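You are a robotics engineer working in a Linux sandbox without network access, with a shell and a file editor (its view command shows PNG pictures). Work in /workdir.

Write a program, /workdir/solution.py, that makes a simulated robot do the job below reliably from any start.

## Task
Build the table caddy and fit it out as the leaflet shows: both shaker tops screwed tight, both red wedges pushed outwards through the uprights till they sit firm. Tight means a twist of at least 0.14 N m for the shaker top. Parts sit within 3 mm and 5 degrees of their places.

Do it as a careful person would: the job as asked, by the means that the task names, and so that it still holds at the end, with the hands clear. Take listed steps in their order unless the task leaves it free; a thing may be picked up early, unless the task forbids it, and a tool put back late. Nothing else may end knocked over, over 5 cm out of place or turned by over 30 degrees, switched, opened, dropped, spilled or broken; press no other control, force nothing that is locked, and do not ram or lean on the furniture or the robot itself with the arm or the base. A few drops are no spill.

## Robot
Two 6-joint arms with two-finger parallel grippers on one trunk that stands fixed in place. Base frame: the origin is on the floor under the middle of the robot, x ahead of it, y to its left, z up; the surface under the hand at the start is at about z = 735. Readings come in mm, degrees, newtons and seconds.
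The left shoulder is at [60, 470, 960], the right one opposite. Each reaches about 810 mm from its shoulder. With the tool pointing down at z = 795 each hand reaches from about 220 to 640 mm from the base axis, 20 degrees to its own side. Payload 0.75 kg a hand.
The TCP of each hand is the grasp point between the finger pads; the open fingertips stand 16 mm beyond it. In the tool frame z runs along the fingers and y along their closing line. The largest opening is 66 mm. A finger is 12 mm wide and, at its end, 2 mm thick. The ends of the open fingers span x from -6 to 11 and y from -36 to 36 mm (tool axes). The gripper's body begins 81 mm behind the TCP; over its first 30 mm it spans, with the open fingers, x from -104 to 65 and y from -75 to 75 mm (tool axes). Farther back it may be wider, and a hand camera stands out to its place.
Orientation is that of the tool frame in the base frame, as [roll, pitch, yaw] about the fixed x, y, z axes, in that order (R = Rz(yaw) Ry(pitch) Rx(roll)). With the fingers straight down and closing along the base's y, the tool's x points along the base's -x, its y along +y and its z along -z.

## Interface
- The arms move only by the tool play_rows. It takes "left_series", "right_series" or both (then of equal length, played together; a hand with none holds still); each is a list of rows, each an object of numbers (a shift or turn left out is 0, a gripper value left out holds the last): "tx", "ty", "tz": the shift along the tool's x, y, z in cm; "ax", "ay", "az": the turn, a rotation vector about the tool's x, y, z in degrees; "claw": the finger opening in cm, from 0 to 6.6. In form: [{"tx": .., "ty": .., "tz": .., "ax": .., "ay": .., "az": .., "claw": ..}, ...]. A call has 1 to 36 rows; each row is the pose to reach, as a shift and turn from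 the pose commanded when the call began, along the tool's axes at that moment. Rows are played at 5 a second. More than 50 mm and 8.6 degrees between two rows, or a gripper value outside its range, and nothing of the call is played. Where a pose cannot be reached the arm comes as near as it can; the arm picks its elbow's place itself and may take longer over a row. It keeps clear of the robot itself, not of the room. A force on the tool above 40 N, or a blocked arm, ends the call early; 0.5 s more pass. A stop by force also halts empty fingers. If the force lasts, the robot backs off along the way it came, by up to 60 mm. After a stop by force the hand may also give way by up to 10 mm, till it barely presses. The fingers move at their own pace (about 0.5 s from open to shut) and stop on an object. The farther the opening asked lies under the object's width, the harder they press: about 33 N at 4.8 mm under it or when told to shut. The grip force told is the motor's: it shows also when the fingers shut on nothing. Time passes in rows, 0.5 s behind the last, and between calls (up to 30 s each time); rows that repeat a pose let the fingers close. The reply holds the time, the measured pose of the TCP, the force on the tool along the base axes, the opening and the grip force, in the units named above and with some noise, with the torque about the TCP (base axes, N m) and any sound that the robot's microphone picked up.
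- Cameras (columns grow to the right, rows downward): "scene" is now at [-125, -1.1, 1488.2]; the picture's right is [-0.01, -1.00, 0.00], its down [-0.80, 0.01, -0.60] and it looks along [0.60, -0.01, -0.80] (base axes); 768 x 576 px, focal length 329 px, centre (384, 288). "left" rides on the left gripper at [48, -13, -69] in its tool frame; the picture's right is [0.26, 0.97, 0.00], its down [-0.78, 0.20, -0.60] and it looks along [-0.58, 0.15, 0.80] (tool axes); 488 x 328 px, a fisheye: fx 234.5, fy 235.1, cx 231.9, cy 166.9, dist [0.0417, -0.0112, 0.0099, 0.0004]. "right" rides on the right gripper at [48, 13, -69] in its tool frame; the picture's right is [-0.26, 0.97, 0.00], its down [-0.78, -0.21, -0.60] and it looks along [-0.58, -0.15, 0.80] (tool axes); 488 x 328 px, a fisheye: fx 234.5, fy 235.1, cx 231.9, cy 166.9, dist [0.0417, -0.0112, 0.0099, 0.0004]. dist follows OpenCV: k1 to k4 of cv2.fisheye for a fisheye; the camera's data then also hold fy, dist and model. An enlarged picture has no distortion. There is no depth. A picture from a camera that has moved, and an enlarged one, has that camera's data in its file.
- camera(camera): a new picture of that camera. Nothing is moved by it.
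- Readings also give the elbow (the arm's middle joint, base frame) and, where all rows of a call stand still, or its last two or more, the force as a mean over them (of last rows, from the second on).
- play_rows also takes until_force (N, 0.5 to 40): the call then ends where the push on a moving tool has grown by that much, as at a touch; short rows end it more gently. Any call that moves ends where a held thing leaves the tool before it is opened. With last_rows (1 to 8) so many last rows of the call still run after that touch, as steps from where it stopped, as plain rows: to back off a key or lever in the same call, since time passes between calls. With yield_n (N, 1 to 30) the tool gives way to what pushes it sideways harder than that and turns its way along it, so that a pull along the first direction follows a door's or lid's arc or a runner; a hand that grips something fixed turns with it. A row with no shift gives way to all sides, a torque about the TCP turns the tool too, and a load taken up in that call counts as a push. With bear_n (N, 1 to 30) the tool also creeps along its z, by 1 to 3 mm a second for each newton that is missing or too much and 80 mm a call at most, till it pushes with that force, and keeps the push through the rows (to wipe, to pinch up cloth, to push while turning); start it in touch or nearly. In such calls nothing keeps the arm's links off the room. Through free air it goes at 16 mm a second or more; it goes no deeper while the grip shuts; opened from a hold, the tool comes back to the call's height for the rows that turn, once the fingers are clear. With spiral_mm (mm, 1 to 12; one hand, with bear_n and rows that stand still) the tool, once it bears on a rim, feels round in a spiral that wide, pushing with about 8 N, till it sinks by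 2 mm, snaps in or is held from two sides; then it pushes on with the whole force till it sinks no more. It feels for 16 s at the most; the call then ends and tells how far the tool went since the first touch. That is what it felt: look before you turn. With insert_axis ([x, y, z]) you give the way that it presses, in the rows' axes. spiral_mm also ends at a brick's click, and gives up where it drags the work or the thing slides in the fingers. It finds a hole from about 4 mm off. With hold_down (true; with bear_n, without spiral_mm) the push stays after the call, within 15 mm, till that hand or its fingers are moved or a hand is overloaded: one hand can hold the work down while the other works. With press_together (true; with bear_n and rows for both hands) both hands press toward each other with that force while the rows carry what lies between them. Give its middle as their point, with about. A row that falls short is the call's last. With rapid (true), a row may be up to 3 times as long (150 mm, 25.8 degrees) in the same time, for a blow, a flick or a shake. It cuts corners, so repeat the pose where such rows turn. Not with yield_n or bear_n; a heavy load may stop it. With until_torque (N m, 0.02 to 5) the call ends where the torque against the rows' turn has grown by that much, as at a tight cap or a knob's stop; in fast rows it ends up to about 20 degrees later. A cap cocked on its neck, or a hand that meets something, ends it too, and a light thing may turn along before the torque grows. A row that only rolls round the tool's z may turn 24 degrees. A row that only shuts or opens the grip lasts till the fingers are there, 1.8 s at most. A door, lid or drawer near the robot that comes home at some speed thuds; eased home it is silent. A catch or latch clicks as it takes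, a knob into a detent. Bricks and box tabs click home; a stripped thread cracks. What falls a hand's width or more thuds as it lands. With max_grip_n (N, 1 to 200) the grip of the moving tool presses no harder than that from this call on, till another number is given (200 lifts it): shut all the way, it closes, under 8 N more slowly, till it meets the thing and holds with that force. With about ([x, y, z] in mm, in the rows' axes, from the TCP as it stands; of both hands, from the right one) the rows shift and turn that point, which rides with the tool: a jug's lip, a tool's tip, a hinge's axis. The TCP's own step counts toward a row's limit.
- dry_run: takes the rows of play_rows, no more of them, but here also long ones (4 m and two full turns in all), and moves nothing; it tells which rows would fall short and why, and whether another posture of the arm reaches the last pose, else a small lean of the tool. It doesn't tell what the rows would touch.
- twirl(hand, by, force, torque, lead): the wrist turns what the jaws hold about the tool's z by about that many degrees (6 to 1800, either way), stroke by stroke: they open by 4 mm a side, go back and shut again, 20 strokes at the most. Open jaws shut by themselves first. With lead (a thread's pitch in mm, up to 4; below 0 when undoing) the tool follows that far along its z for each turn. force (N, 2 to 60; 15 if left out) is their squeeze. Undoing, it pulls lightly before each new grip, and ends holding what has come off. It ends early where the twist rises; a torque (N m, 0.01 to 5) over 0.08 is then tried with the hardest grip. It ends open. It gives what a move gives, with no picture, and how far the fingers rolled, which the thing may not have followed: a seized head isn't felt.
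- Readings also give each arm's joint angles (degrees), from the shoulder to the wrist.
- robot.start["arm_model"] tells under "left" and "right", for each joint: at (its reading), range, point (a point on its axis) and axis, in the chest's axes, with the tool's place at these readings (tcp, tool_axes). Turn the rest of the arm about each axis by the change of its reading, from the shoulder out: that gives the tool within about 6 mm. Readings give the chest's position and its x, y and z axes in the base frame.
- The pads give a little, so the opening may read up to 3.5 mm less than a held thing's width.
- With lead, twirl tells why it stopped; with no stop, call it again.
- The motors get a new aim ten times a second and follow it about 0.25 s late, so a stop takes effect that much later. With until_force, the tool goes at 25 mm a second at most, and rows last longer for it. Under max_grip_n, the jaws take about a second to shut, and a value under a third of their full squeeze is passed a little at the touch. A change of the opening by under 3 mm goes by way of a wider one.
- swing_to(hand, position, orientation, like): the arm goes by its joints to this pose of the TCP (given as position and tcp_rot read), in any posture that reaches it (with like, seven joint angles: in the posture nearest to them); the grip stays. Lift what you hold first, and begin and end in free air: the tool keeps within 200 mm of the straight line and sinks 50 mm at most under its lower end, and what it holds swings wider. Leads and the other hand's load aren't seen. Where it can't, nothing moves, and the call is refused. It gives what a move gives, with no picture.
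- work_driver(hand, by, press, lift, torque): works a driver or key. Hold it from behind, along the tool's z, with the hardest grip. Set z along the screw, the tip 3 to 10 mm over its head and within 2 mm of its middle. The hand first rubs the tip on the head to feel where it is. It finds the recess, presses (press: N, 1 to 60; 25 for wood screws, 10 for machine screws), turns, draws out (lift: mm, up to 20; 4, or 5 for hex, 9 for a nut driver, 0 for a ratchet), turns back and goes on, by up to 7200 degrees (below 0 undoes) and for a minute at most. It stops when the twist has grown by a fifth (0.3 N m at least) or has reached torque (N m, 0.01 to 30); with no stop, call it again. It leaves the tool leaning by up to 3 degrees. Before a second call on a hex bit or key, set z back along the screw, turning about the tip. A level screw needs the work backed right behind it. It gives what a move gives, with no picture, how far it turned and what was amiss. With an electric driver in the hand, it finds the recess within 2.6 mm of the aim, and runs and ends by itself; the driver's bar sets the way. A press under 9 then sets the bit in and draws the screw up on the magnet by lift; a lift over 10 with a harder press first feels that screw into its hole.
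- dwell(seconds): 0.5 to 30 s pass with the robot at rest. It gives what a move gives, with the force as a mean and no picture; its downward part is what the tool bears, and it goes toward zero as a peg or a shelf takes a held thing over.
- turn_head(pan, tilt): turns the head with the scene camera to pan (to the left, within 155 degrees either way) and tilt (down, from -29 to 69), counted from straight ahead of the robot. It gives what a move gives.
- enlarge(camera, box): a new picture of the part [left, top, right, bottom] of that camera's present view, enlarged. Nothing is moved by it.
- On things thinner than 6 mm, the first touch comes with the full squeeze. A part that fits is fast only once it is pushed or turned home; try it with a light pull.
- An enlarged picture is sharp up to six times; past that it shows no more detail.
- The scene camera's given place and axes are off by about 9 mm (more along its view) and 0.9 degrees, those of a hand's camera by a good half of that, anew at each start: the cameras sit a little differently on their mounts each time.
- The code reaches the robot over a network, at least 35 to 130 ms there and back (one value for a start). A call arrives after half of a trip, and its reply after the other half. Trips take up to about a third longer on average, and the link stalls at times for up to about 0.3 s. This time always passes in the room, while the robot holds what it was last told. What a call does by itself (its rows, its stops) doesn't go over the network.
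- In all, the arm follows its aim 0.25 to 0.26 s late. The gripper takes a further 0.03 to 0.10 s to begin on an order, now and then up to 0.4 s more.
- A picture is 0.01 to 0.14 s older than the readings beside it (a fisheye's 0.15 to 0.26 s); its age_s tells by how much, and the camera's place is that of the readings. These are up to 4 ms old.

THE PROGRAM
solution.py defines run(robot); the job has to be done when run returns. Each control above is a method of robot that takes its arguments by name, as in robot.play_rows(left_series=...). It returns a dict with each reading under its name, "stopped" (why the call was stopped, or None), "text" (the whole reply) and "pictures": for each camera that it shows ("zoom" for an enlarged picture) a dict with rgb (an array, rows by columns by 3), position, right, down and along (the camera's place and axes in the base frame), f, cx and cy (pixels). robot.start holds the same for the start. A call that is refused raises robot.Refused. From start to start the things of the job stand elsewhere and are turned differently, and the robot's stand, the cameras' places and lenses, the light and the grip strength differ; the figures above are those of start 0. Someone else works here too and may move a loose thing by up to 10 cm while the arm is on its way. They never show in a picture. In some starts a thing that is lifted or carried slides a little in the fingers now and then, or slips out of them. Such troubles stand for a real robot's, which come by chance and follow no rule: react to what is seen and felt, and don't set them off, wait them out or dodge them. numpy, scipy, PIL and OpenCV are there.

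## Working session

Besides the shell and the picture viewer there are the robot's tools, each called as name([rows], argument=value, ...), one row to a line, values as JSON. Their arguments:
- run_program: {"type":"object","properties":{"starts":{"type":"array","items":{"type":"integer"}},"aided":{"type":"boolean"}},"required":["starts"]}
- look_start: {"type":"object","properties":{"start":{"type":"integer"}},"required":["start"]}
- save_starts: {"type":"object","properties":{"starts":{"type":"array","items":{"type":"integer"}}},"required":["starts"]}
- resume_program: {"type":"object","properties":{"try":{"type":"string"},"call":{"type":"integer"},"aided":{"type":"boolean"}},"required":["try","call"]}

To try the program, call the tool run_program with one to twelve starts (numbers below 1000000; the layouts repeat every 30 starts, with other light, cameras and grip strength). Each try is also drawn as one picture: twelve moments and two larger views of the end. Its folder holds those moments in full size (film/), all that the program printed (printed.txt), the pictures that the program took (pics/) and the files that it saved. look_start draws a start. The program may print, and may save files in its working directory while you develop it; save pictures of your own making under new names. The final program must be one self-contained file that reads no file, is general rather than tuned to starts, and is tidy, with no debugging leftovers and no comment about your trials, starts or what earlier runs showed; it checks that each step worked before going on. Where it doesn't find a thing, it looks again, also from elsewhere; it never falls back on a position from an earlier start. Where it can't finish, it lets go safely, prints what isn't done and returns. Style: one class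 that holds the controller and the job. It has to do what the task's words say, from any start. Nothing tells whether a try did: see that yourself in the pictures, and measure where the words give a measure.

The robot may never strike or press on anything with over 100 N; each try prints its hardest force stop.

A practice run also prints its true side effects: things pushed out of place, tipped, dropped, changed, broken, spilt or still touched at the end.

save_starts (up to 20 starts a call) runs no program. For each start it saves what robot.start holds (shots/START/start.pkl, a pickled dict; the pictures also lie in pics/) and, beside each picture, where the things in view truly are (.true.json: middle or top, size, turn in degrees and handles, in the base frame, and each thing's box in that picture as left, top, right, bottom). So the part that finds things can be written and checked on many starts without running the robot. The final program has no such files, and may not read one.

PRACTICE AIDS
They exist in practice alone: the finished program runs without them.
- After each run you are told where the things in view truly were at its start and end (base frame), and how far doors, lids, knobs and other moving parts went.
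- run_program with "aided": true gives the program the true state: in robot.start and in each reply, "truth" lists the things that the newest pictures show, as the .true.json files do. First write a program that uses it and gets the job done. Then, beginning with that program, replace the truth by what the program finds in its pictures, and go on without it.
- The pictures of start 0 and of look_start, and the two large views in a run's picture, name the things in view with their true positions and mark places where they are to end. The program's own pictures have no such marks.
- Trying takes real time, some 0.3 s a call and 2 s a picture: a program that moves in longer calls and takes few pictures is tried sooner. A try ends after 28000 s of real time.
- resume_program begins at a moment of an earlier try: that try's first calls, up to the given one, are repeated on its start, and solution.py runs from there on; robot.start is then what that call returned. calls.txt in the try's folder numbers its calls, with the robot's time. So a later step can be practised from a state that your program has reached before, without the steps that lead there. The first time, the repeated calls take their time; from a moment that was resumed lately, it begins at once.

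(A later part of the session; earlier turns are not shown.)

```bash
cd /workdir && sed -n 830,1335p solution.py
```

```text
    return shift(*-apply(lying, shape.centre)[:2], -apply(lying, shape.corners)[:, 2].min()) @ lying


def pinch(point, axis, width, play=9.0, cost=0.0, askew=0):
    """Grasps round one closing line. Fingers that come askew turn the part as they shut."""
    axis = unit(axis)
    across = unit(np.cross(axis, -Z))
    upright = pose(np.c_[across, axis, np.cross(across, axis)], point)
    tools = [turn(Z, flip) @ turn(Y, tilt) @ shift(-FINGERTIP) for flip in (0, 180) for tilt in range(-180, 180, 10)]
    return [(upright @ tool, upright @ turn(Z, askew) @ tool, width, min(width + 2 * play, FULL_OPENING), cost)
            for tool in tools]


def new_grasps(rows, place=np.eye(4)):
    """holds are the tool's poses on the held part, aims those on the part before the fingers shut."""
    holds, aims, widths, openings, costs = map(np.array, zip(*rows))
    return Record(holds=place @ holds, aims=place @ aims, widths=widths, openings=openings, costs=costs)


def possible_grasps(rows, part):
    """The grasps in which the hand keeps clear of the part itself; those that blind its camera cost more."""
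    every = new_grasps(rows)
    beads = [beads for hand in SIDE for beads in gripper_beads(hand, every.holds, every.openings)]
    grasps = new_grasps(list(itertools.compress(rows, clearance(np.concatenate(beads, 1), part).min(1) > -0.5)))
    grasps.costs = grasps.costs + (50 - clearance(carried(grasps.holds, HAND_CAMERA), part, 50)[:, 0]) / 6
    return grasps


def new_kind(name, shape, colour, ups, symmetry, pinches=(), stand_off=55.0):
    """colour: the middle and spread of its log(red / green) and log(green / blue), less the table's."""
    kind = Record(name=name, shape=shape, colour=np.array(colour), symmetry=symmetry, stand_off=stand_off,
                  rests=[resting(shape, up) for up in ups],
                  turns=np.array([turn(Z, 360 * k / symmetry) for k in range(symmetry)]))
    points = surface_points(shape)
    kind.beads = np.c_[points, np.zeros(len(points))]
    if pinches:
        kind.grasps = possible_grasps(sum(pinches, []), [(shape, np.eye(4))])
    return kind


BASE = new_kind("base", slotted_shape(256, 200, 16, (12.4, 30.4), 1.37), [(0.22, 0.38), (0.09, 0.13)], [Z], 2,
                [pinch((121.1, 0, 10), X, 13.8, 3.5)], 45)
PLATE = new_kind("pierced plate", plate_shape(), [(0.04, 0.11), (0.05, 0.07)], [Z], 1,
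                 [pinch((0, -85.9, z), Y, 28.2, 7, cost) for z, cost in ((1, 0), (4, 2), (8, 8))])
BAR = new_kind("handle bar", slotted_shape(270, 36, 14, (13.15, 25), 1.47), [(0.21, 0.37), (0.09, 0.13)], [Z, Y], 2,
               [pinch((0, 0, 10), Y, 36), pinch((40, 0, 10), Y, 36, cost=2), pinch((124.8, 0, 10), X, 20.4, 4, 5)])
UPRIGHT = new_kind("upright", upright_shape(), [(0.42, 0.38), (0.13, 0.14)], [X], 2,
                   [pinch((0, 0, 180), X, 11.6), pinch((0, 0, 150), X, 11.6, cost=1), pinch((0, 0, 170), Y, 34, cost=1),
                    pinch((0, 0, 130), Y, 34, cost=1), pinch((0, 0, 210), Y, 24, cost=5)], 85)
HOLDER = new_kind("holder", holder_shape(), [(0.8, 0.13), (0.4, 0.17)], [Z, (1, 0, 0.05), -Z], 4,
                  [pinch((30.45, 0, 86), (1, 0, -0.05), 5.1), pinch((31.1, 0, 98), (1, 0, -0.05), 5.1, cost=1.5),
                   pinch((0, 0, 18), X, 59, cost=8)])
SHAKER = new_kind("shaker", turned_shape([(21, 1.4), (21, 63), (15.83, 74), (13.86, 74)], (21, 1, 62),
                                         [(20, 0), (21, 1.4), (21, 63)], [(17, 63), (17, 71), (15.8, 74)]),
                  [(0.12, 0.22), (0.08, 0.11)], [Z, X, -Z], 24,
                  [pinch((0, 0, 50), X, 42, 7), pinch((0, 0, 20), X, 42, cost=3)], 60)
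POT = new_kind("toothpick pot", turned_shape([(16, 1.4), (16, 61), (12.83, 62)], (16, 1, 61),
                                             [(15, 0), (16, 1.4), (16, 61), (15, 62)]),
               [(-0.11, 0.56), (0.12, 0.27)], [Z, X, -Z], 24,
               [pinch((0, 0, 50), X, 32), pinch((0, 0, 16), X, 32, cost=3)])
TOP = new_kind("shaker top", turned_shape([(21, 0), (21, 12.35), (18.1, 15.55)], (21, 0, 13),
                                          [(21, 0), (21, 12.35), (18.1, 15.55)]),
               [(0.32, 0.22), (0.09, 0.12)], [Z, X, -Z], 24, [pinch((0, 0, 12), X, 42, 6), pinch((0, 0, 5), X, 42, cost=3)], 45)
WEDGE = new_kind("wedge", wedge_shape(), [(0.74, 0.17), (0.26, 0.15)], [Z, Y, -Y, (-0.145, 0, -1)], 1,
                 [pinch((-18, 0, 10), Y, 10), pinch((-18, 0, 12), Y, 10, 4, 3), pinch((10, 0, 9.5), Y, 10, 4, 4),
                  pinch((0, 0, 9.5), X, 56, cost=4), *[pinch((-16, 0, 10), Y, 10, 10, 6, askew) for askew in (-22, 22)]])
RACK = new_kind("rack", rack_shape(), [(0.1, 0.23), (0.07, 0.1)], [Z], 2)
LEAFLET = new_kind("leaflet", slab_shape(297, 420, -16, 0, 8), [(-0.07, -0.08), (0.08, 0.08)], [(0.86, 0, 0.51)], 1)
BENCH = new_kind("table", slab_shape(720, 1299, -32, 0, 8), [(0, 0), (0.06, 0.06)], [Z], 2)
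BATTENS = block_shape(*[[(89 * side, 101 * side), (-85, 85), (-16, -0.5)] for side in (-1, 1)])
BACK_OF_TABLE = block_shape([(170, 400), (-650, 650), (115, 290)], [(210, 400), (-650, 650), (0, 115)])
RACK_SOCKETS = [shift(x, 0, 3) for x in (-40, 40)]

TOP_LOOSE, TOP_HOME, PITCH = 70.0, 64.4, 3.0

# Tool poses on a wedge in which one finger is behind its head and the other outside the upright.
SQUEEZES = new_grasps(pinch((0, 0, 0), X, 42, 12), shift(-8, 0, 18) @ turn(Y, -10))


def new_steps(kind, x, y, z, guide, entries, way=Z, stop=-2):
    """A part goes to its seat on the base against the way. So far before the seat it enters its guide, and it stops."""
    return [Record(name=f"{word}{kind.name}", kind=kind, seat=shift(x * side, y, z) @ turn(Z, 90 - 90 * side),
                   guide=guide, entries=entries, way=np.array(way), stop=stop)
            for word, side in ((("left ", -1), ("right ", 1)) if x else (("", 1),))]


# The leaflet, with the round holes to the robot.
STEPS = [*new_steps(UPRIGHT, POST, 0, 1, BASE, [15]),
         *new_steps(PLATE, 0, 0, 46, UPRIGHT, [183, 140]),
         *new_steps(HOLDER, SQUARE_PITCH, SQUARE_ROW, 16, PLATE, [38]),
         *new_steps(POT, 0, ROUND_ROW, 16, PLATE, [38]),
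         *new_steps(SHAKER, ROUND_PITCH, ROUND_ROW, 16, PLATE, [38]),
         *new_steps(TOP, ROUND_PITCH, ROUND_ROW, 16 + TOP_LOOSE, SHAKER, [4]),
         *new_steps(BAR, 0, 0, 186, UPRIGHT, [43]),
         *new_steps(WEDGE, 100.5, 0, 200, UPRIGHT, [26], way=(-1, 0, 0.07), stop=2)]
# ---------------------------------------------------------------- finding parts

def silhouettes(view, camera, bodies):
    """Which pixels the (shape, pose) pairs cover."""
    mask = np.zeros(view.size[::-1], np.uint8)
    for shape, place in bodies:
        for hull in shape.hulls:
            ahead = local(camera, apply(place, hull))
            if (ahead[:, 2] > 8).sum() > 2:
                pixels = np.clip(project(view, ahead[ahead[:, 2] > 8]), -9000, 9000)
                cv2.fillConvexPoly(mask, cv2.convexHull(np.rint(pixels).astype(np.int32)), 1)
    return mask > 0


def likeness(view, kind):
    """For each pixel, from 0 to 1, how well it has the colour of that kind of part; glare bleaches a colour."""
    misses = np.clip(kind.colour[0], view.tint, view.tint + 0.11 * view.glare) - kind.colour[0]
    return 1 / (1 + ((misses / kind.colour[1]) ** 2).sum(2) ** 2)


def colour_share(view, camera, kind, place, blockers):
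    """How well the part's visible pixels have its colour."""
    shown = silhouettes(view, camera, [(kind.shape, place)]) & ~silhouettes(view, camera, blockers)
    return likeness(view, kind)[shown].sum() / (shown.sum() + 1)


def planar(states):
    """Poses from rows of x, y, z and the turn about z."""
    states = np.asarray(states, float)
    poses = np.zeros(states.shape[:-1] + (4, 4)) + np.eye(4)
    poses[..., 0, 0] = poses[..., 1, 1] = np.cos(states[..., 3])
    poses[..., 1, 0] = np.sin(states[..., 3])
    poses[..., 0, 1] = -poses[..., 1, 0]
    poses[..., :3, 3] = states[..., :3]
    return poses


def on_level(view, camera, pixels, z):
    """The points at that height which the pixels of an undistorted picture show."""
    rays = np.c_[(pixels - view.centre) / view.focal, np.ones(len(pixels))] @ camera[:3, :3].T
    return camera[:3, 3] + rays * ((z - camera[2, 3]) / np.minimum(rays[:, 2:], -1e-3))


def outlines_round(shape, rest, across, above, random, sides=16):
    """A sample of the visible edges (points, and points further along) from each side."""
    samples = []
    for angle in np.arange(sides) * 2 * np.pi / sides:
        points, directions, weights = outline(shape, local(rest, [across * np.cos(angle), across * np.sin(angle), above]))
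        chosen = random.choice(len(points), 120, p=weights ** 3 / (weights ** 3).sum())
        samples.append(apply(rest, np.vstack([points[chosen], points[chosen] + directions[chosen]])))
    return np.array(samples)


def propose(view, camera, kind, rest, known, level, allowed):
    """(score, pose) pairs at which a part lying so explains a patch of its colour and its edges."""
    random, radius = np.random.default_rng(0), kind.shape.radius
    like, middle, eye = likeness(view, kind), apply(rest, kind.shape.centre), camera[:3, 3]
    patches = cv2.erode(((like > 0.55) & ~known).astype(np.uint8), np.ones((3, 3)))
    seeds = on_level(view, camera, np.argwhere(patches)[:, ::-1], level + middle[2])
    seeds = seeds[allowed(seeds)]
    seeds = seeds[np.unique(np.rint(seeds[:, :2] * 5 / radius) @ [1, 1e4], return_index=True)[1]]
    if not len(seeds):
        return []
    body = apply(rest, random.choice(kind.beads[:, :3], 60)) - middle
    half = np.abs(body).max(0)
    body = middle + np.vstack([body * (1 - np.minimum(2 / half, 0.5)), body * (1.08 + 5 / half)])
    inside, outside = np.where(known, 0.5, like), np.where(known, 0.6, like)
    sight = np.median(eye - seeds, axis=0)
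    edges = outlines_round(kind.shape, rest, norm(sight[:2]), sight[2], random)

    def scores(states, blur=None):
        poses = inverse(camera) @ planar(states)
        pixels = project(view, carried(poses, body))
        shown = in_picture(view, pixels, 0)
        u, v = np.moveaxis(np.clip(np.rint(pixels), 0, view.size - 1).astype(int), -1, 0)
        score = (np.where(shown, inside[v, u], 0.4)[:, :60].mean(1)
                 - 0.6 * np.where(shown, outside[v, u], 0.6)[:, 60:].mean(1))
        if blur:
            bearing = np.arctan2(eye[1] - states[:, 1], eye[0] - states[:, 0]) - states[:, 3]
            seen = edges[np.rint(bearing / (2 * np.pi) * len(edges)).astype(int) % len(edges)]
            pixels, further = np.split(project(view, seen @ poses[:, :3, :3].swapaxes(1, 2) + poses[:, None, :3, 3]), 2, 1)
            scale = max(1.5, blur * view.focal[0] / norm(sight))
            score = 0.6 * score + edge_nearness(view, pixels, (further - pixels)[..., ::-1] * [1, -1], scale).mean(1)
        return score

    states = np.c_[random.choice(seeds[:, :2], 2500), np.full(2500, level), random.uniform(-np.pi, np.pi, 2500)]
    score = scores(states)
    states = states[np.argsort(-score)[:min(500, 1 + (score > 0.15).sum())]]
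    score = scores(states, 0.08 * radius)
    for stage, size in enumerate(0.22 * 0.68 ** np.arange(9)):
        states = states[np.argsort(-score)[:50 - 4 * stage]]
        steps = random.standard_normal((len(states), 14, 4)) * size * [radius, radius, 0, 1.5]
        steps[:, 0] = 0
        tried = states[:, None] + steps
        score = scores(tried.reshape(-1, 4), 0.35 * size * radius).reshape(len(states), -1)
        states, score = tried[np.arange(len(states)), score.argmax(1)], score.max(1)
    found = []
    for k in np.argsort(-score):
        place = planar(states[k]) @ rest
        if score[k] > 0.45 and not any(alike(kind, place, other, 0.3 * radius, 15) for _, other in found):
            found.append((score[k], place))
    return found


def nearest_turn(kind, place, like):
    """Of the poses in which the part looks the same, the one turned most like the given one."""
    twins = place @ kind.turns
    return twins[np.einsum("nij,ij->n", twins[:, :3, :3], like[:3, :3]).argmax()]


def misfit(kind, first, second):
    """Distance of the centres and angle in degrees between two poses of a part."""
    distance = norm(apply(first, kind.shape.centre) - apply(second, kind.shape.centre))
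    if kind.symmetry > 4:
        return distance, lean(inverse(first) @ second)
    return distance, gap(nearest_turn(kind, first, second), second)[1]


def alike(kind, first, second, mm, degrees):
    distance, angle = misfit(kind, first, second)
    return distance < mm and angle < degrees


# ---------------------------------------------------------------- the job

FRICTION = np.radians([0.13, 0.78, 0.34, 0.09, 0.14, 0.12])
LEVERS = np.array([550, 550, 380, 200, 200, 60])
LIFT = 30
PARKING = {hand: shift(300, 700 * side, 1080) @ DOWN for hand, side in SIDE.items()}
HANDIEST = np.array([340, -20, 0, np.radians(-87)])  # from between the shoulders, where both arms reach
FIXED = np.zeros((6, 0))
IN_HAND = spread([2.5, 0.7, 2.5], [1.5, 3.5, 1.5])
SLIDING = np.array([0.6, 0, 0.6, 0.3, 1, 0.3])
SEAT_PULL = np.array([0.2, 0.2, 0.6, 0.5, 0.5, 0.1])
LEVELS = (0, 16, 54)
FIXES, PATIENCE = 7, 6
SCREW_OPENING, STROKE = 51, 75
TIGHT_TWIST, FULL_TWIST = 0.24, 0.36  # N m as read, well over the 0.14 asked and the joints' friction
FIRM = 1.0  # N on a wedge's head


def new_arm(hand):
    """Each joint is aimed past its goal by its bias, and by its friction in the way that it last went."""
    return Record(hand=hand, joints=None, width=FULL_OPENING, command=None, plan=None, load=None, grip=None,
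                  bias=np.zeros(6), way=np.zeros(6),
                  unknowns=np.zeros(18), covariance=np.eye(18), fixes=[], trim=np.eye(4), mount=None)


def new_thing(kind, place=None):
    """A part that is built in has a step and a seat on the base; fast tells that it is screwed or wedged."""
    return Record(identity=object(), kind=kind, pose=place, step=None, seat=None, fast=False)


def first_level(thing):
    """The height at which a thing is laid out: the plate is on battens, the uprights are in their rack."""
    return TABLE + 16 * (thing.kind is PLATE) + RACK_SOCKETS[0][2, 3] * (thing.kind is UPRIGHT)


def loose_doubt(thing, mm):
    """The doubt of a part's pose; one that lies flat on the table can only slide and turn."""
    kind = thing.kind
    degrees = np.degrees(0.6 * mm / kind.shape.radius)
    spin = 0 if kind.symmetry > 4 and abs(thing.pose[2, 2]) > 0.9 else degrees
    if any(norm((thing.pose[2] - rest[2] - [0, 0, 0, TABLE]) * [50, 50, 50, 1]) < 2.5 for rest in kind.rests):
        return spread([mm, mm, 0.2], [0.1, 0.1, spin])
    return spread([mm, mm, mm / 2], [degrees / 2, degrees / 2, spin])


def leaning_doubt(thing, eye, degrees):
    """The doubt of a part that was seen from that eye, but may be nearer or farther and lean by so much."""
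    depth = 12 * np.r_[unit(centre_of(thing) - eye), 0, 0, 0]
    return np.c_[spread([2, 2, 0], [degrees, degrees, 0 if thing.kind.symmetry > 4 and lean(thing.pose) < 25 else degrees]), depth]


def centre_of(thing):
    return apply(thing.pose, thing.kind.shape.centre)


def foot_of(thing):
    return apply(thing.pose, thing.kind.shape.corners)[:, 2].min()


def stretch(points):
    """For each arm, how far these points lie beyond the easy reach of an upright tool."""
    return np.array([np.maximum(norm(points + 210 * Z - shoulder(hand)) - 560, 0) for hand in SIDE])


class Caddy:
    """The controller and the job. A step that goes wrong raises RuntimeError and is tried again."""

    def __init__(self, robot):
        self.robot, self.troubles = robot, (RuntimeError, robot.Refused)
        self.arms = {hand: new_arm(hand) for hand in SIDE}
        self.table, self.base = new_thing(BENCH, shift(560, 0, TABLE)), new_thing(BASE)
        self.things, self.missing = [], [self.base, new_thing(RACK)] + [new_thing(step.kind) for step in STEPS]
        self.fixtures, self.reserved, self.station = [(TRUNK, np.eye(4))], [], None
        self.scene, self.lenses, self.grey = None, {}, {}
        self.surveyed = self.base_near = self.inspected = False
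        self.attempt, self.head_turns = 1, itertools.cycle([(0, 48), (-12, 52), (10, 44)])
        self.random = np.random.default_rng(0)
        self.note(robot.start)

    # ------------------------------------------------------------ moving

    def note(self, reply):
        """Takes over the readings; the finely read position sharpens the joint angles."""
        self.reply = reply
        for hand, arm in self.arms.items():
            side = SIDE[hand]
            joints = np.radians(np.delete(reply[f"{hand}_joint angles"], 2)) * [-side, 1, 1, -side, 1, -side]
            read = pose(Rotation.from_euler("xyz", reply[f"{hand}_tcp_rot"], degrees=True).as_matrix(),
                        reply[f"{hand}_position"])
            tool, slope = forward(hand, joints)
            weighted = slope.T * np.repeat([1e2, 1e6], 3)
            arm.joints = joints + np.linalg.solve(weighted @ slope + 1e6 * np.eye(6),
                                                  weighted @ twist_between(tool, read))
            arm.width = reply[f"{hand}_gripper_width"]
            if arm.load is not None:
                arm.load.pose = self.tool(arm) @ arm.grip

    def tool(self, arm, joints=None):
        zeros, foot, flange = calibrated_frames(arm.hand, arm.unknowns)
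        return foot @ links(arm.hand, (arm.joints if joints is None else joints) + zeros)[-1] @ flange @ arm.trim

    def solve(self, arm, tools):
        zeros, foot, flange = calibrated_frames(arm.hand, arm.unknowns)
        return backward(arm.hand, inverse(foot) @ tools @ inverse(flange @ arm.trim)) - zeros

    def swing(self, arm, joints):
        """Goes to a posture by an absolute command, from which later rows can be counted."""
        arm.command = forward(arm.hand, joints + droop(arm.hand, joints))[0]
        side = SIDE[arm.hand]
        self.note(self.robot.swing_to(
            hand=arm.hand, position=arm.command[:3, 3].tolist(),
            orientation=Rotation.from_matrix(arm.command[:3, :3]).as_euler("xyz", degrees=True).tolist(),
            like=np.insert(np.degrees(joints) * [-side, 1, 1, -side, 1, -side], 2, 0).tolist()))

    def take_command(self, arm):
        """After a call that ended early the commanded pose is unknown, so it is set anew."""
        if arm.command is None:
            with suppress(self.robot.Refused):
                self.swing(arm, arm.joints)

    def play(self, arm, commands, opening=None):
        """Plays the commanded poses, one to a row; tells whether all were played in full."""
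        for first in range(0, len(commands), 36):
            batch = np.array(commands[first:first + 36])
            rows = [dict(zip(("tx", "ty", "tz", "ax", "ay", "az"),
                             [*(step[:3, 3] / 10).tolist(), *np.degrees(rotation_vector(step)).tolist()]))
                    for step in inverse(arm.command) @ batch]
            if opening is not None:
                rows[0]["claw"] = float(np.clip(opening / 10, 0, 6.6))
            self.note(self.robot.play_rows(**{f"{arm.hand}_series": rows}))
            arm.command = batch[-1]
            if self.reply["stopped"] or "out of reach" in self.reply["text"]:
                arm.command = None
                return False
        return True

    def drive(self, arm, path, opening=None, free=True, forces=(0, 0, 0)):
        """Follows postures, aiming past each for weight and friction. Free moves teach the bias."""
        self.take_command(arm)
        last, commands = arm.joints, []
        for joints, force in zip(path, np.broadcast_to(forces, (len(path), 3))):
            moving = np.abs(joints - last) * LEVERS > 0.35
            arm.way, last = np.where(moving, np.sign(joints - last), arm.way), np.where(moving, joints, last)
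            commands.append(forward(arm.hand, joints + droop(arm.hand, joints, force) + arm.bias + arm.way * FRICTION)[0])
        if self.play(arm, commands + commands[-1:], opening):
            arm.bias += 0.15 * free * np.clip(path[-1] - arm.joints, -0.01, 0.01)
        elif self.reply["stopped"] or gap(self.tool(arm), self.tool(arm, path[-1]))[0] > 12:
            raise RuntimeError(f"the {arm.hand} arm stopped: {self.reply['stopped'] or 'out of reach'}")

    def paced(self, arm, path, stride):
        """Picks rows from a dense path, easing in and out, at most about stride mm apart."""
        tools = self.tool(arm, path)
        steps = np.max([norm(np.diff(tools[:, :3, 3], axis=0)) / stride,
                        norm(rotation_vector(np.linalg.inv(tools[:-1]) @ tools[1:])) / np.radians(6),
                        np.abs(np.diff(path, axis=0)).max(1) / np.radians(8)], axis=0)
        done = np.r_[0, np.cumsum(steps + 1e-9)]
        count = int(done[-1]) + 4 if done[-1] > 1 else 2
        speeds = np.minimum(np.minimum(np.arange(1, count + 1), np.arange(count, 0, -1)), 4)
        marks = np.cumsum(speeds) / speeds.sum() * done[-1]
        return np.array([np.interp(marks, done, column) for column in path.T]).T

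    def line(self, arm, goal):
        start = self.tool(arm)
        twist = twist_between(start, goal)
        path = self.solve(arm, np.array([twisted(start, share * twist) for share in np.linspace(0, 1, 16)]))
        if leeway(path).min() < min(-6, leeway(arm.joints) - 1) or np.abs(np.diff(path, axis=0)).max() > 0.4:
            raise RuntimeError(f"a straight move is out of the {arm.hand} arm's reach")
        return path

    def glide(self, arm, goal, stride=14, opening=None, free=True):
        self.drive(arm, self.paced(arm, self.line(arm, goal), stride), opening, free)

    def settle(self, arm, goal, point=FINGERTIP, within=0.9):
        """Glides to the goal and corrects until the given point of the tool is there."""
        self.glide(arm, goal)
        joints, lead = self.solve(arm, goal), 0
        for _ in range(4):
            if norm((apply(goal, point) - apply(self.tool(arm), point)) * [1, 1, 0.5]) < within:
                break
            miss = joints - arm.joints
            lead = np.where(miss * arm.way > 0, lead + 0.55 * miss, 0)
            self.drive(arm, [joints + lead] * 2, free=False)

    def set_opening(self, arm, opening):
        for _ in range(2):
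            self.take_command(arm)
            if self.play(arm, [arm.command] * 3, opening):
                break

    # ------------------------------------------------------------ keeping clear

    def arm_bodies(self, arm):
        zeros, foot, _ = calibrated_frames(arm.hand, arm.unknowns)
        chain, tool = links(arm.hand, arm.joints + zeros), self.tool(arm)
        return ([(FINGERS[side], tool @ shift(0, side * arm.width / 2, 0)) for side in FINGERS]
                + [(HAND[arm.hand], tool), (FOREARM_SHAPE, foot @ chain[3]), (UPPER_ARM_SHAPE, foot @ chain[1])])

    def bodies(self, *but):
        return self.fixtures + [(thing.kind.shape, thing.pose) for thing in self.things if thing not in but]

    def other(self, arm):
        return next(other for other in self.arms.values() if other is not arm)

    def obstacles(self, arm):
        other = self.other(arm)
        return (self.bodies(arm.load) + [(BENCH.shape, self.table.pose), (JAWS, self.tool(other))]
                + self.arm_bodies(other)[2:])

    def arm_beads(self, arm, joints, width):
        """Beads of the fingers and of the rest of the arm, for each posture."""
        zeros, foot, _ = calibrated_frames(arm.hand, arm.unknowns)
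        fingers, hand = gripper_beads(arm.hand, self.tool(arm, joints), width)
        forearm = carried(foot @ links(arm.hand, joints + zeros)[3], FOREARM_BEADS)
        return fingers, np.concatenate([hand, forearm], 1)

    def room(self, arm, joints, width, limit=50):
        """For each posture, how far the arm and its load stay from everything else."""
        beads = list(self.arm_beads(arm, joints, width))
        if arm.load is not None:
            beads.append(carried(self.tool(arm, joints) @ arm.grip, arm.load.kind.beads))
        room = clearance(np.concatenate(beads, 1), self.obstacles(arm), limit).min(1)
        return np.minimum(room, 3 * trunk_room(arm.hand, joints))

    def way_out(self, arm, joints, width, margin):
        """Small steps from a posture up and away from what is near."""
        steps = [joints]
        while len(steps) < 16:
            twists = self.random.standard_normal((60, 6)) @ spread(7, 3) + [0, 0, 5, 0, 0, 0]
            tools = np.array([twisted(self.tool(arm, steps[-1]), twist) for twist in twists])
            joints = self.solve(arm, tools)
            room = self.room(arm, joints, width, margin + 14)
            best = np.argmax(room + 0.15 * twists[:, 2] + 0.3 * np.minimum(leeway(joints), 10) - 99 * (leeway(joints) < 0))
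            steps.append(joints[best])
            if room[best] > margin + 12:
                break
        return steps[1:]

    def waypoints(self, arm, goal):
        """Postures above the direct way to the goal posture."""
        between = self.tool(arm, np.linspace(arm.joints, goal, 5))
        inward = unit((shoulder(arm.hand) - between[:, :3, 3]) * [1, 1, 0])
        return self.solve(arm, np.array([
            twisted(tool, np.r_[up * Z + back * way, slant * np.cross(Z, way)]) for tool, way in zip(between, inward)
            for up in (0, 45, 100, 160, 230) for back, slant in ((0, 0), (0, 0.3), (70, 0), (150, 0.2))]))

    def route(self, arm, goal, width, margin):
        """A short, dense path to the goal posture that keeps the margin, except near its ends."""
        nodes = np.vstack([*[self.way_out(arm, end, width, margin) for end in (arm.joints, goal)], self.waypoints(arm, goal)])
        nodes = np.vstack([arm.joints, goal, nodes[leeway(nodes) > 0]])
        room, ends = self.room(arm, nodes[:2], width), self.tool(arm, nodes[:2])[:, :3, 3]

        def free(joints):
            from_ends = norm(self.tool(arm, joints)[:, None, :3, 3] - ends)
            return self.room(arm, joints, width, margin + 1) > np.minimum(margin, (room - 2 + 0.1 * from_ends).min(1))

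        nodes = nodes[free(nodes)]
        places = self.tool(arm, nodes)[:, :3, 3]
        lengths = norm(places[:, None] - places) + 60 * np.abs(nodes[:, None] - nodes).max(2)
        queue, paths = [(0.0, 0.0, 0, 0)], {}
        while queue and 1 not in paths:
            _, cost, before, node = heapq.heappop(queue)
            leg = np.linspace(nodes[before], nodes[node], int(lengths[before, node] / 12) + 2)
            if node not in paths and free(leg[::4]).all() and free(leg).all():
                paths[node] = np.vstack([paths[before], leg]) if paths else leg
                for after, length in enumerate(lengths[node] + cost + 30):
                    heapq.heappush(queue, (length + 1.6 * lengths[after, 1], length, node, after))
        return paths.get(1)

    def travel(self, arm, goal, opening=None, margin=24):
        arm.trim = np.eye(4)
        if leeway(self.solve(arm, goal)) < -5:
            raise RuntimeError(f"the {arm.hand} arm's goal is out of reach")
        for share in (1, 0.8, 0.6, 0.4, 0.3):
            path = self.route(arm, self.solve(arm, goal), max(arm.width, opening or 0), share * margin)
            if path is not None:
                self.drive(arm, self.paced(arm, path, 24 if arm.load is not None else 36), opening)
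                return
        raise RuntimeError(f"the {arm.hand} arm finds no free way")

    def park(self, *arms):
        for arm in arms:
            if gap(self.tool(arm), PARKING[arm.hand])[0] > 60:
                self.travel(arm, PARKING[arm.hand])

    # ------------------------------------------------------------ seeing

    def eye(self, camera):
        return self.scene if camera == "scene" else self.tool(self.arms[camera]) @ self.arms[camera].mount
```

```bash
cd /workdir && sed -n 1335,1700p solution.py
```

```text
        return self.scene if camera == "scene" else self.tool(self.arms[camera]) @ self.arms[camera].mount

    def photograph(self, camera, point, radius):
        """An enlarged view of what lies within the radius round the point."""
        lens, ahead = self.lenses[camera], local(self.eye(camera), point)
        if camera == "scene":
            size = np.clip(2 * radius * lens.focal[1] / ahead[2], 96, lens.size[1]) * np.array([4 / 3, 1])
        else:
            size = np.clip(2 * np.arctan(radius / norm(ahead)) * lens.focal[1], 110, 320) * np.ones(2)
        middle = np.clip(project(lens, ahead), size / 2, lens.size - size / 2)
        reply = self.robot.enlarge(camera=camera, box=np.r_[middle - size / 2, middle + size / 2].tolist())
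        view = make_view(reply["pictures"]["zoom"])
        view.camera, view.tint = camera, view.tint - self.grey.get(camera, 0)
        return view

    def tool_doubt(self, arm):
        slope = calibrated(arm.hand, arm.unknowns, arm.joints)[1]
        return np.linalg.cholesky(slope @ arm.covariance @ slope.T + MODEL_NOISE)

    def measure(self, views, doubts, arm=None, wide=True):
        """Fits the things of the (thing, doubt) pairs, and the arm's tool, to the views.

        Nothing is changed. For each thing the result holds its pose, the number of its edge
        points in sight and the share of them that was found.
        """
        tools = {hand: frame(self.tool(other), self.tool_doubt(other) if other is arm else FIXED)
                 for hand, other in self.arms.items()}
        limbs = {hand: [(shape, frame(place, carrier=tools[hand])) for shape, place in self.arm_bodies(other)]
                 for hand, other in self.arms.items()}
        carriers = {id(other.load): tools[hand] for hand, other in self.arms.items()}
        wanted, frames, base = {id(thing): doubt for thing, doubt in doubts}, {}, None
        for thing in sorted(self.things + [thing for thing, _ in doubts], key=lambda thing: thing.kind is not BASE):
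            if id(thing) not in frames:
                carrier = carriers.get(id(thing), base if thing.seat is not None else None)
                pivot = apply(carrier.start, FINGERTIP) if id(thing) in carriers else None if carrier else centre_of(thing)
                frames[id(thing)] = thing.kind.shape, frame(thing.pose, wanted.get(id(thing), FIXED), pivot, carrier)
                base = frames[id(thing)][1] if thing.kind is BASE else base
        standing = [(shape, frame(place)) for shape, place in self.fixtures] + list(frames.values())
        sightings = []
        for view in views:
            blockers = standing + [limb for hand in limbs for limb in limbs[hand][:2 if hand == view.camera else None]]
            camera = frame(self.eye(view.camera), carrier=tools.get(view.camera))
            shown = [frames[key] for key in wanted] + (limbs[arm.hand][:2] if arm and view.camera == "scene" else [])
            sightings += [sighting(view, camera, shape, body, blockers) for shape, body in shown]
        result = fit(sightings, wide)
        result.sightings, result.tool, result.things = sightings, arm and tools[arm.hand], []
        for thing, _ in doubts:
            body = frames[id(thing)][1]
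            own = [seen for seen in sightings if seen.body is body]
            count = sum(seen.count for seen in own)
            result.things.append(Record(thing=thing, pose=body.pose, count=count,
                                        match=sum(seen.match * seen.count for seen in own) / (count + 1e-9)))
        return result

    def accept(self, result, arm=None):
        """Takes over a measurement, and lets it improve the arm's calibration."""
        for seen in result.things:
            seen.thing.pose = seen.pose
        if arm is not None:
            tool, whiten = result.tool, np.linalg.inv(result.tool.doubt)
            gained = whiten.T @ (np.linalg.inv(result.covariance[tool.columns, tool.columns]) - np.eye(6)) @ whiten
            arm.fixes.append((arm.joints, tool.pose, np.linalg.solve(np.eye(6) + gained @ MODEL_NOISE, gained)))
            arm.unknowns, arm.covariance = solve_calibration(arm.hand, arm.unknowns, arm.fixes)
            arm.trim = inverse(calibrated(arm.hand, arm.unknowns, arm.joints)[0]) @ tool.pose
            if arm.load is not None:
                arm.grip = inverse(tool.pose) @ arm.load.pose

    def all_of(self, kind):
        return [thing for thing in self.things if thing.kind is kind]

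    def on_table(self, points, margin=0.0):
        return np.all(np.abs(local(self.table.pose, points)[..., :2]) < BENCH.shape.solids[0, 3:5] - margin, axis=-1)

    def set_grey(self, camera, views):
        """Takes the table's colour in these views as that camera's neutral."""
        grid = np.array(list(itertools.product(range(330, 700, 12), range(-520, 520, 12), [TABLE])))
        eye, tints = self.eye(camera), []
        for view in views:
            pixels = project(view, local(eye, grid))
            u, v = pixels[in_picture(view, pixels)].astype(int).T
            bare = ~silhouettes(view, eye, self.bodies())[v, u] & (view.lab[v, u, 0] > 30)
            tints.append(view.tint[v, u][bare])
        tints = np.vstack(tints)
        grey = np.median(tints, axis=0)
        for _ in range(3):
            grey = np.median(tints[np.argsort(norm(tints - grey))[:len(tints) // 2]], axis=0)
        self.grey[camera] = self.grey.get(camera, 0) + grey
        for view in views:
            view.tint = view.tint - grey

    def overview(self):
        return [self.photograph("scene", [470, y, 770], 250) for y in (380, 0, -400)]

    def screens(self, height, *but):
        """All that reaches above that height and so may hide what lies there."""
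        bodies = self.bodies(*but) + [body for arm in self.arms.values() for body in self.arm_bodies(arm)]
        return [(shape, place) for shape, place in bodies if apply(place, shape.corners)[:, 2].max() > height]

    def convincing(self, view, seen, least):
        """Whether a fitted part has its edges and its colour in the view; the more edges, the less colour counts."""
        kind = seen.thing.kind
        screens = self.screens(apply(seen.pose, kind.shape.centre)[2])
        colour = colour_share(view, self.eye(view.camera), kind, seen.pose, screens)
        return seen.match > least and seen.count > 25 and colour > min(0.4, 90 / seen.count)

    def bears(self, points, level):
        """Which of the points are over a surface at that height above the table."""
        feet = np.c_[points[:, :2], np.full(len(points), TABLE + level), np.zeros(len(points))]
        at, above = clearance(np.array([feet, feet + [0, 0, 7, 0]]), self.bodies())
        return self.on_table(points, -20) & ((level == 0) | (np.abs(at) < 3) & (above > 4))

    def detect(self, thing, views, rests, levels=(0,), least=0.62, leaning=0):
        """Takes for the missing part the likeliest one that the views show and a closer look confirms."""
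        kind, candidates = thing.kind, []
        for view, level in itertools.product(views, (16, 0) if kind is PLATE else levels):
            eye = self.eye(view.camera)
            known = cv2.dilate(silhouettes(view, eye, self.screens(TABLE + level + 3)).astype(np.uint8), np.ones((3, 3))) > 0
            allowed = partial(self.bears, level=0 if kind is PLATE else level)
            candidates += [(score, new_thing(kind, place), view.camera) for rest in rests
                           for score, place in propose(view, eye, kind, rest, known, TABLE + level, allowed)[:3]]
        for _ in range(3):
            score, likeliest, camera = max(candidates, key=lambda candidate: candidate[0], default=(0, None, None))
            if score < least:
                break
            middle, eye = centre_of(likeliest), self.eye(camera)[:3, 3]
            in_line = [norm(np.cross(centre_of(other) - middle, unit(middle - eye))) < 0.5 * kind.shape.radius
                       for _, other, _ in candidates]
            rivals = [rival for merit, rival, _ in itertools.compress(candidates, in_line) if merit > score - 0.2]
            candidates = list(itertools.compress(candidates, np.logical_not(in_line)))
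            view = self.photograph(camera, middle, kind.shape.radius + 12)
            doubts = [leaning_doubt(rival, eye, leaning) if leaning else loose_doubt(rival, 3) for rival in rivals]
            best = max((self.measure([view], [pair]).things[0] for pair in zip(rivals, doubts)),
                       key=lambda seen: seen.match * seen.count / (seen.count + 5) - foot_of(seen.thing) / 1000)
            if self.convincing(view, best, 0.72):
                self.found(thing, best.pose)
                return True
        return False

    def found(self, thing, place):
        thing.pose = place if thing.pose is None else nearest_turn(thing.kind, place, thing.pose)
        self.missing = [other for other in self.missing if other is not thing]
        self.things.append(thing)

    def lose(self, thing):
        self.things.remove(thing)
        self.missing.append(thing)
        thing.step, thing.seat, thing.fast = None, None, False

    def level_roughly(self):
        """Shifts and tilts the scene camera, and all that it has seen, so that this lies on the table."""
        pivot, rows, misses = self.table.pose[:3, 3], [], []
        for thing in self.things:
            corners = apply(thing.pose, thing.kind.shape.corners) - pivot
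            rows.append(np.c_[np.ones(len(corners)), corners[:, 1], -corners[:, 0]])
            misses.append(thing.kind.shape.corners[:, 2] + first_level(thing) - TABLE - corners[:, 2])
        change = twisted(np.eye(4), np.r_[0, 0, np.linalg.lstsq(np.vstack(rows), np.hstack(misses), rcond=None)[0], 0], pivot)
        self.scene = change @ self.scene
        for thing in self.things:
            thing.pose = change @ thing.pose

    def level_finely(self, views, things):
        """Fits the scene camera's height and tilt to things that lie flat."""
        camera = frame(self.scene, spread([0, 0, 2], [0.15, 0.15, 0]), self.table.pose[:3, 3])
        bodies = [(thing.kind.shape, frame(laid_flat(thing.pose, first_level(thing)), spread([4, 4, 0], [0, 0, 0.5])))
                  for thing in things]
        blockers = bodies + [(shape, frame(place)) for shape, place in self.screens(0, *self.things)]
        fit([sighting(view, camera, *body, blockers) for view in views for body in bodies])
        self.scene = camera.pose
        for thing, (_, body) in zip(things, bodies):
            thing.pose = body.pose

    def gather(self, views, kinds, leaning=0):
        """Finds the missing parts of these kinds that stand the right way up, the plainest first."""
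        for least, kind in itertools.product((0.8, 0.62), kinds):
            for thing in [thing for thing in self.missing if thing.kind is kind]:
                if not self.detect(thing, views, kind.rests[:1], least=least, leaning=leaning):
                    break

    def survey(self):
        """Clears the view and finds the table and what stands on it."""
        for hand, arm in self.arms.items():
            picture = self.robot.camera(camera=hand)["pictures"][hand]
            self.lenses[hand] = make_view(picture)
            arm.mount = inverse(forward(hand, arm.joints)[0]) @ camera_pose(picture)
        for arm in self.arms.values():
            self.swing(arm, self.solve(arm, PARKING[arm.hand]))
        self.things, self.missing, self.fixtures = [], self.things + self.missing, self.fixtures[:1]
        pan, tilt = next(self.head_turns)
        self.robot.turn_head(pan=pan, tilt=tilt)
        picture = self.robot.camera(camera="scene")["pictures"]["scene"]
        self.lenses["scene"], self.scene = make_view(picture), camera_pose(picture)
        views = self.overview()
        self.set_grey("scene", views)
        self.gather(views, (HOLDER, PLATE, BASE, RACK), leaning=1)
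        if not self.things:
            raise RuntimeError("no part is in sight")
        self.level_roughly()
        closer = [self.photograph("scene", centre_of(thing), 140) for thing in self.things if thing.kind is not HOLDER]
        self.level_finely(views + closer, self.things)
        if self.detect(new_thing(LEAFLET), [self.photograph("scene", [780, 0, 875], 300)], LEAFLET.rests):
            self.fixtures.append((LEAFLET.shape, self.things.pop().pose))
        self.gather(views, (HOLDER, PLATE, BASE, SHAKER, POT, BAR, RACK))
        if not (self.all_of(RACK) and self.all_of(PLATE)):
            raise RuntimeError("the plate or the rack of the uprights is not in sight")
        (rack,), (plate,) = self.all_of(RACK), self.all_of(PLATE)
        rack.pose = nearest_turn(RACK, laid_flat(rack.pose, TABLE), turn(Z, -90))
        self.table.pose = rack.pose @ turn(Z, 90) @ shift(40, 250, 0)
        for thing, socket in zip([thing for thing in self.missing if thing.kind is UPRIGHT], RACK_SOCKETS):
            self.found(thing, rack.pose @ socket)
        self.level_finely(views + closer, self.things + [self.table])
        self.gather(views, (HOLDER, SHAKER, POT, BAR, TOP, WEDGE))
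        self.fixtures += [(BACK_OF_TABLE, self.table.pose), (BATTENS, plate.pose)]
        self.surveyed = True

    def viewpoints(self, arm, point, distances, margin=45):
        """Free tool poses, turned in all sorts of ways, from which the hand's camera sees the point."""
        count = 1500
        angles = self.random.uniform([-np.pi, 0, -np.pi], [np.pi, 0.75, np.pi], (count, 3))
        tools = np.tile(np.eye(4), (count, 1, 1))
        tools[:, :3, :3] = Rotation.from_euler("ZYZ", angles).as_matrix() @ DOWN[:3, :3]
        ahead = apply(arm.mount, np.outer(self.random.uniform(*distances, count), unit([0, -0.33, 1])))
        tools[:, :3, 3] = point - np.einsum("nij,nj->ni", tools[:, :3, :3], ahead)
        eyes = (tools @ arm.mount)[:, :3, 3]
        tools = tools[(leeway(self.solve(arm, tools)) > 6) & (unit(eyes - point)[:, 2] > 0.6) & (tools[:, 2, 3] > TABLE + 110)]
        return tools[self.room(arm, self.solve(arm, tools), FULL_OPENING) > margin]

    def calibrate_mount(self, arm):
        """Finds the hand camera's true place from its view of the fingers."""
        camera, sightings = frame(arm.mount, spread(3.8, 0.35)), []
        for opening in (14, 40, FULL_OPENING):
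            self.set_opening(arm, opening)
            view = self.photograph(arm.hand, apply(self.eye(arm.hand), [0, 0, 100]), 100)
            fingers = [(FINGERS[side], frame(shift(0, side * arm.width / 2, 0))) for side in FINGERS]
            sightings += [sighting(view, camera, *finger, fingers) for finger in fingers]
        fits = []
        for trial in range(12):
            camera.start = twisted(arm.mount, camera.doubt @ self.random.standard_normal(6) * min(trial, 1))
            fits.append((fit(sightings).match, camera.pose))
            if fits[-1][0] > 0.85:
                break
        arm.mount = max(fits, key=lambda pair: pair[0])[1]

    def calibrate(self, arm):
        """Looks at the boards from the postures that tell most about the arm's errors."""
        marks = [thing for thing in self.things if thing.kind in (BASE, PLATE, RACK)]
        tools = np.vstack([self.viewpoints(arm, centre_of(mark), (230, 400))[:150] for mark in marks])
        slopes = np.array([calibrated(arm.hand, arm.unknowns, joints)[1] for joints in self.solve(arm, tools)])
        unused = np.ones(len(tools), bool)
        for attempt in range(16):
            gain = np.linalg.slogdet(slopes @ arm.covariance @ slopes.swapaxes(1, 2) + MODEL_NOISE)[1]
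            best = np.argmax(np.where(unused & (leeway(self.solve(arm, tools)) > 0), gain, -np.inf))
            unused &= norm(tools[:, :3, 3] - tools[best, :3, 3]) > 40
            self.travel(arm, tools[best], margin=40)
            if attempt == 0 and not arm.fixes:
                self.calibrate_mount(arm)
            view = self.photograph(arm.hand, apply(self.eye(arm.hand), [0, -30, 100]), 75)
            result = self.measure([view], [(thing, FIXED) for thing in self.things], arm)
            if result.match > 0.62 and result.count > 200:
                self.accept(result, arm)
                if arm.hand not in self.grey:
                    self.set_grey(arm.hand, [view])
            if len(arm.fixes) == FIXES:
                self.park(arm)
                return
        raise RuntimeError(f"the {arm.hand} arm could not be calibrated")

    # ------------------------------------------------------------ keeping track

    def views_of(self, point, radius, arm=None):
        return [self.photograph(camera, point, radius) for camera in ["scene"] + ([arm.hand] if arm else [])]

    def caddy_doubts(self, near):
        """Doubts for the rest of the caddy, if a thing is near it. Its parts are expected near their seats."""
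        if self.base in self.missing or norm((centre_of(near) - self.base.pose[:3, 3])[:2]) > 160:
            return []
        self.base.pose = laid_flat(self.base.pose, TABLE)
        seated = [thing for thing in self.things if thing.seat is not None and thing is not near]
        for thing in seated:
            thing.pose = twisted(thing.pose, twist_between(thing.pose, self.base.pose @ thing.seat) * SEAT_PULL)
        return ([(self.base, loose_doubt(self.base, 1.5))] * (near is not self.base)
                + [(thing, spread([0.6, 0.6, 0.25], 0.4)) for thing in seated])

    def sight(self, thing, arm=None, mm=3.0):
        """Measures a standing part anew; tells whether it is still about where it was."""
        views = self.views_of(centre_of(thing), thing.kind.shape.radius + (45 if arm else 15), arm)
        for doubt in (mm, 3 * mm):
            result = self.measure(views, [(thing, loose_doubt(thing, doubt)), *self.caddy_doubts(thing)], arm)
            if result.things[0].match > 0.7 and result.things[0].count > 20:
                self.accept(result, arm)
                return True
        return False

    def sight_load(self, arm):
        """Measures how the held part sits in the fingers, in which it may have slid."""
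        views = self.views_of(centre_of(arm.load), arm.load.kind.shape.radius + 50, arm)
        doubt = np.kron(np.eye(2), self.tool(arm)[:3, :3]) @ IN_HAND
        others, results = self.caddy_doubts(arm.load), []
        for wider in (1, 3, 7):
            results.append(self.measure(views, [(arm.load, doubt * wider ** SLIDING), *others], arm))
            if results[-1].things[0].match > 0.8:
                break
        result = max(results, key=lambda result: result.things[0].match)
        if result.things[0].match < 0.52 or arm.width < arm.plan.width / 2:
            raise RuntimeError(f"the {arm.load.kind.name} is not seen in the fingers")
        self.accept(result, arm)

    def review(self):
        """Checks that the loose parts are still where they were, and looks for those that are not."""
        views = self.overview()
        for thing in [thing for thing in self.things if thing.seat is None and thing.kind is not RACK]:
            seen = self.measure(views, [(thing, loose_doubt(thing, 1))], wide=False).things[0]
            if seen.count > 20 and seen.match < 0.6:
                self.park(*self.arms.values())
                if not self.sight(thing):
                    self.lose(thing)
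        if self.missing:
            self.park(*self.arms.values())
            views = self.overview()
        for thing in sorted(self.missing, key=lambda thing: -thing.kind.shape.radius):
            if not self.detect(thing, views, thing.kind.rests[:1]) and thing.pose is not None:
                self.find(thing, views)

    def guess(self, thing):
        """Looks for a missing part straight under where it was last, where it may hang or lean."""
        view = self.photograph("scene", centre_of(thing) - 40 * Z, thing.kind.shape.radius + 70)
        guesses = [new_thing(thing.kind, shift(0, 0, -fall) @ thing.pose) for fall in np.arange(0, foot_of(thing) - TABLE + 12, 12)]
        best = max((self.measure([view], [(guess, loose_doubt(guess, 8))]).things[0] for guess in guesses),
                   key=lambda seen: seen.match * min(seen.count, 40))
        if self.convincing(view, best, 0.8):
            self.found(thing, best.pose)
        return thing not in self.missing

    def find(self, thing, views):
        """Looks for a missing part however it lies, and then with the hands where the head can't see."""
        def shown_by(views):
            return any(self.detect(thing, views, thing.kind.rests, LEVELS, least, leaning) for least, leaning in ((0.62, 0), (0.5, 8)))

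        if shown_by(views) or thing.pose is not None and self.guess(thing):
            return True
        grid = apply(self.table.pose, list(itertools.product(range(-345, 150, 30), range(-630, 640, 30), [12])))
        grid = grid[clearance(np.c_[grid, np.zeros(len(grid))], self.bodies()) > 5]
        odds = 0.1 + ~in_sight(grid, self.scene[:3, 3], self.bodies())
        if thing.pose is not None:
            odds *= 1 + 8 * np.exp(-(norm(grid - centre_of(thing)) / 200) ** 2)
        near = norm(grid[:, None] - grid) < 90
        for _ in range(8):
            best = np.argmax(near @ odds)
            arm = self.arms["left" if grid[best, 1] > 0 else "right"]
            self.park(self.other(arm))
            tools = self.viewpoints(arm, grid[best], (220, 380))[:40]
            shown = [near[best] & in_sight(grid, (tool @ arm.mount)[:3, 3], self.bodies()) for tool in tools]
            odds[near[best]] *= 0.4
            if shown:
                choice = np.argmax(np.dot(shown, odds))
                odds[shown[choice]] *= 0.2
                self.travel(arm, tools[choice], FULL_OPENING, 40)
                if shown_by([self.photograph(arm.hand, grid[best], 140)]):
                    break
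        self.park(*self.arms.values())
        return thing not in self.missing

    # ------------------------------------------------------------ planning grasps

    def grasp_costs(self, arm, thing, place, rise, obstacles, grasps):
        """The cost of each grasp on each like turn of a part at that place; infinite where it is of no use."""
        kind = thing.kind
```

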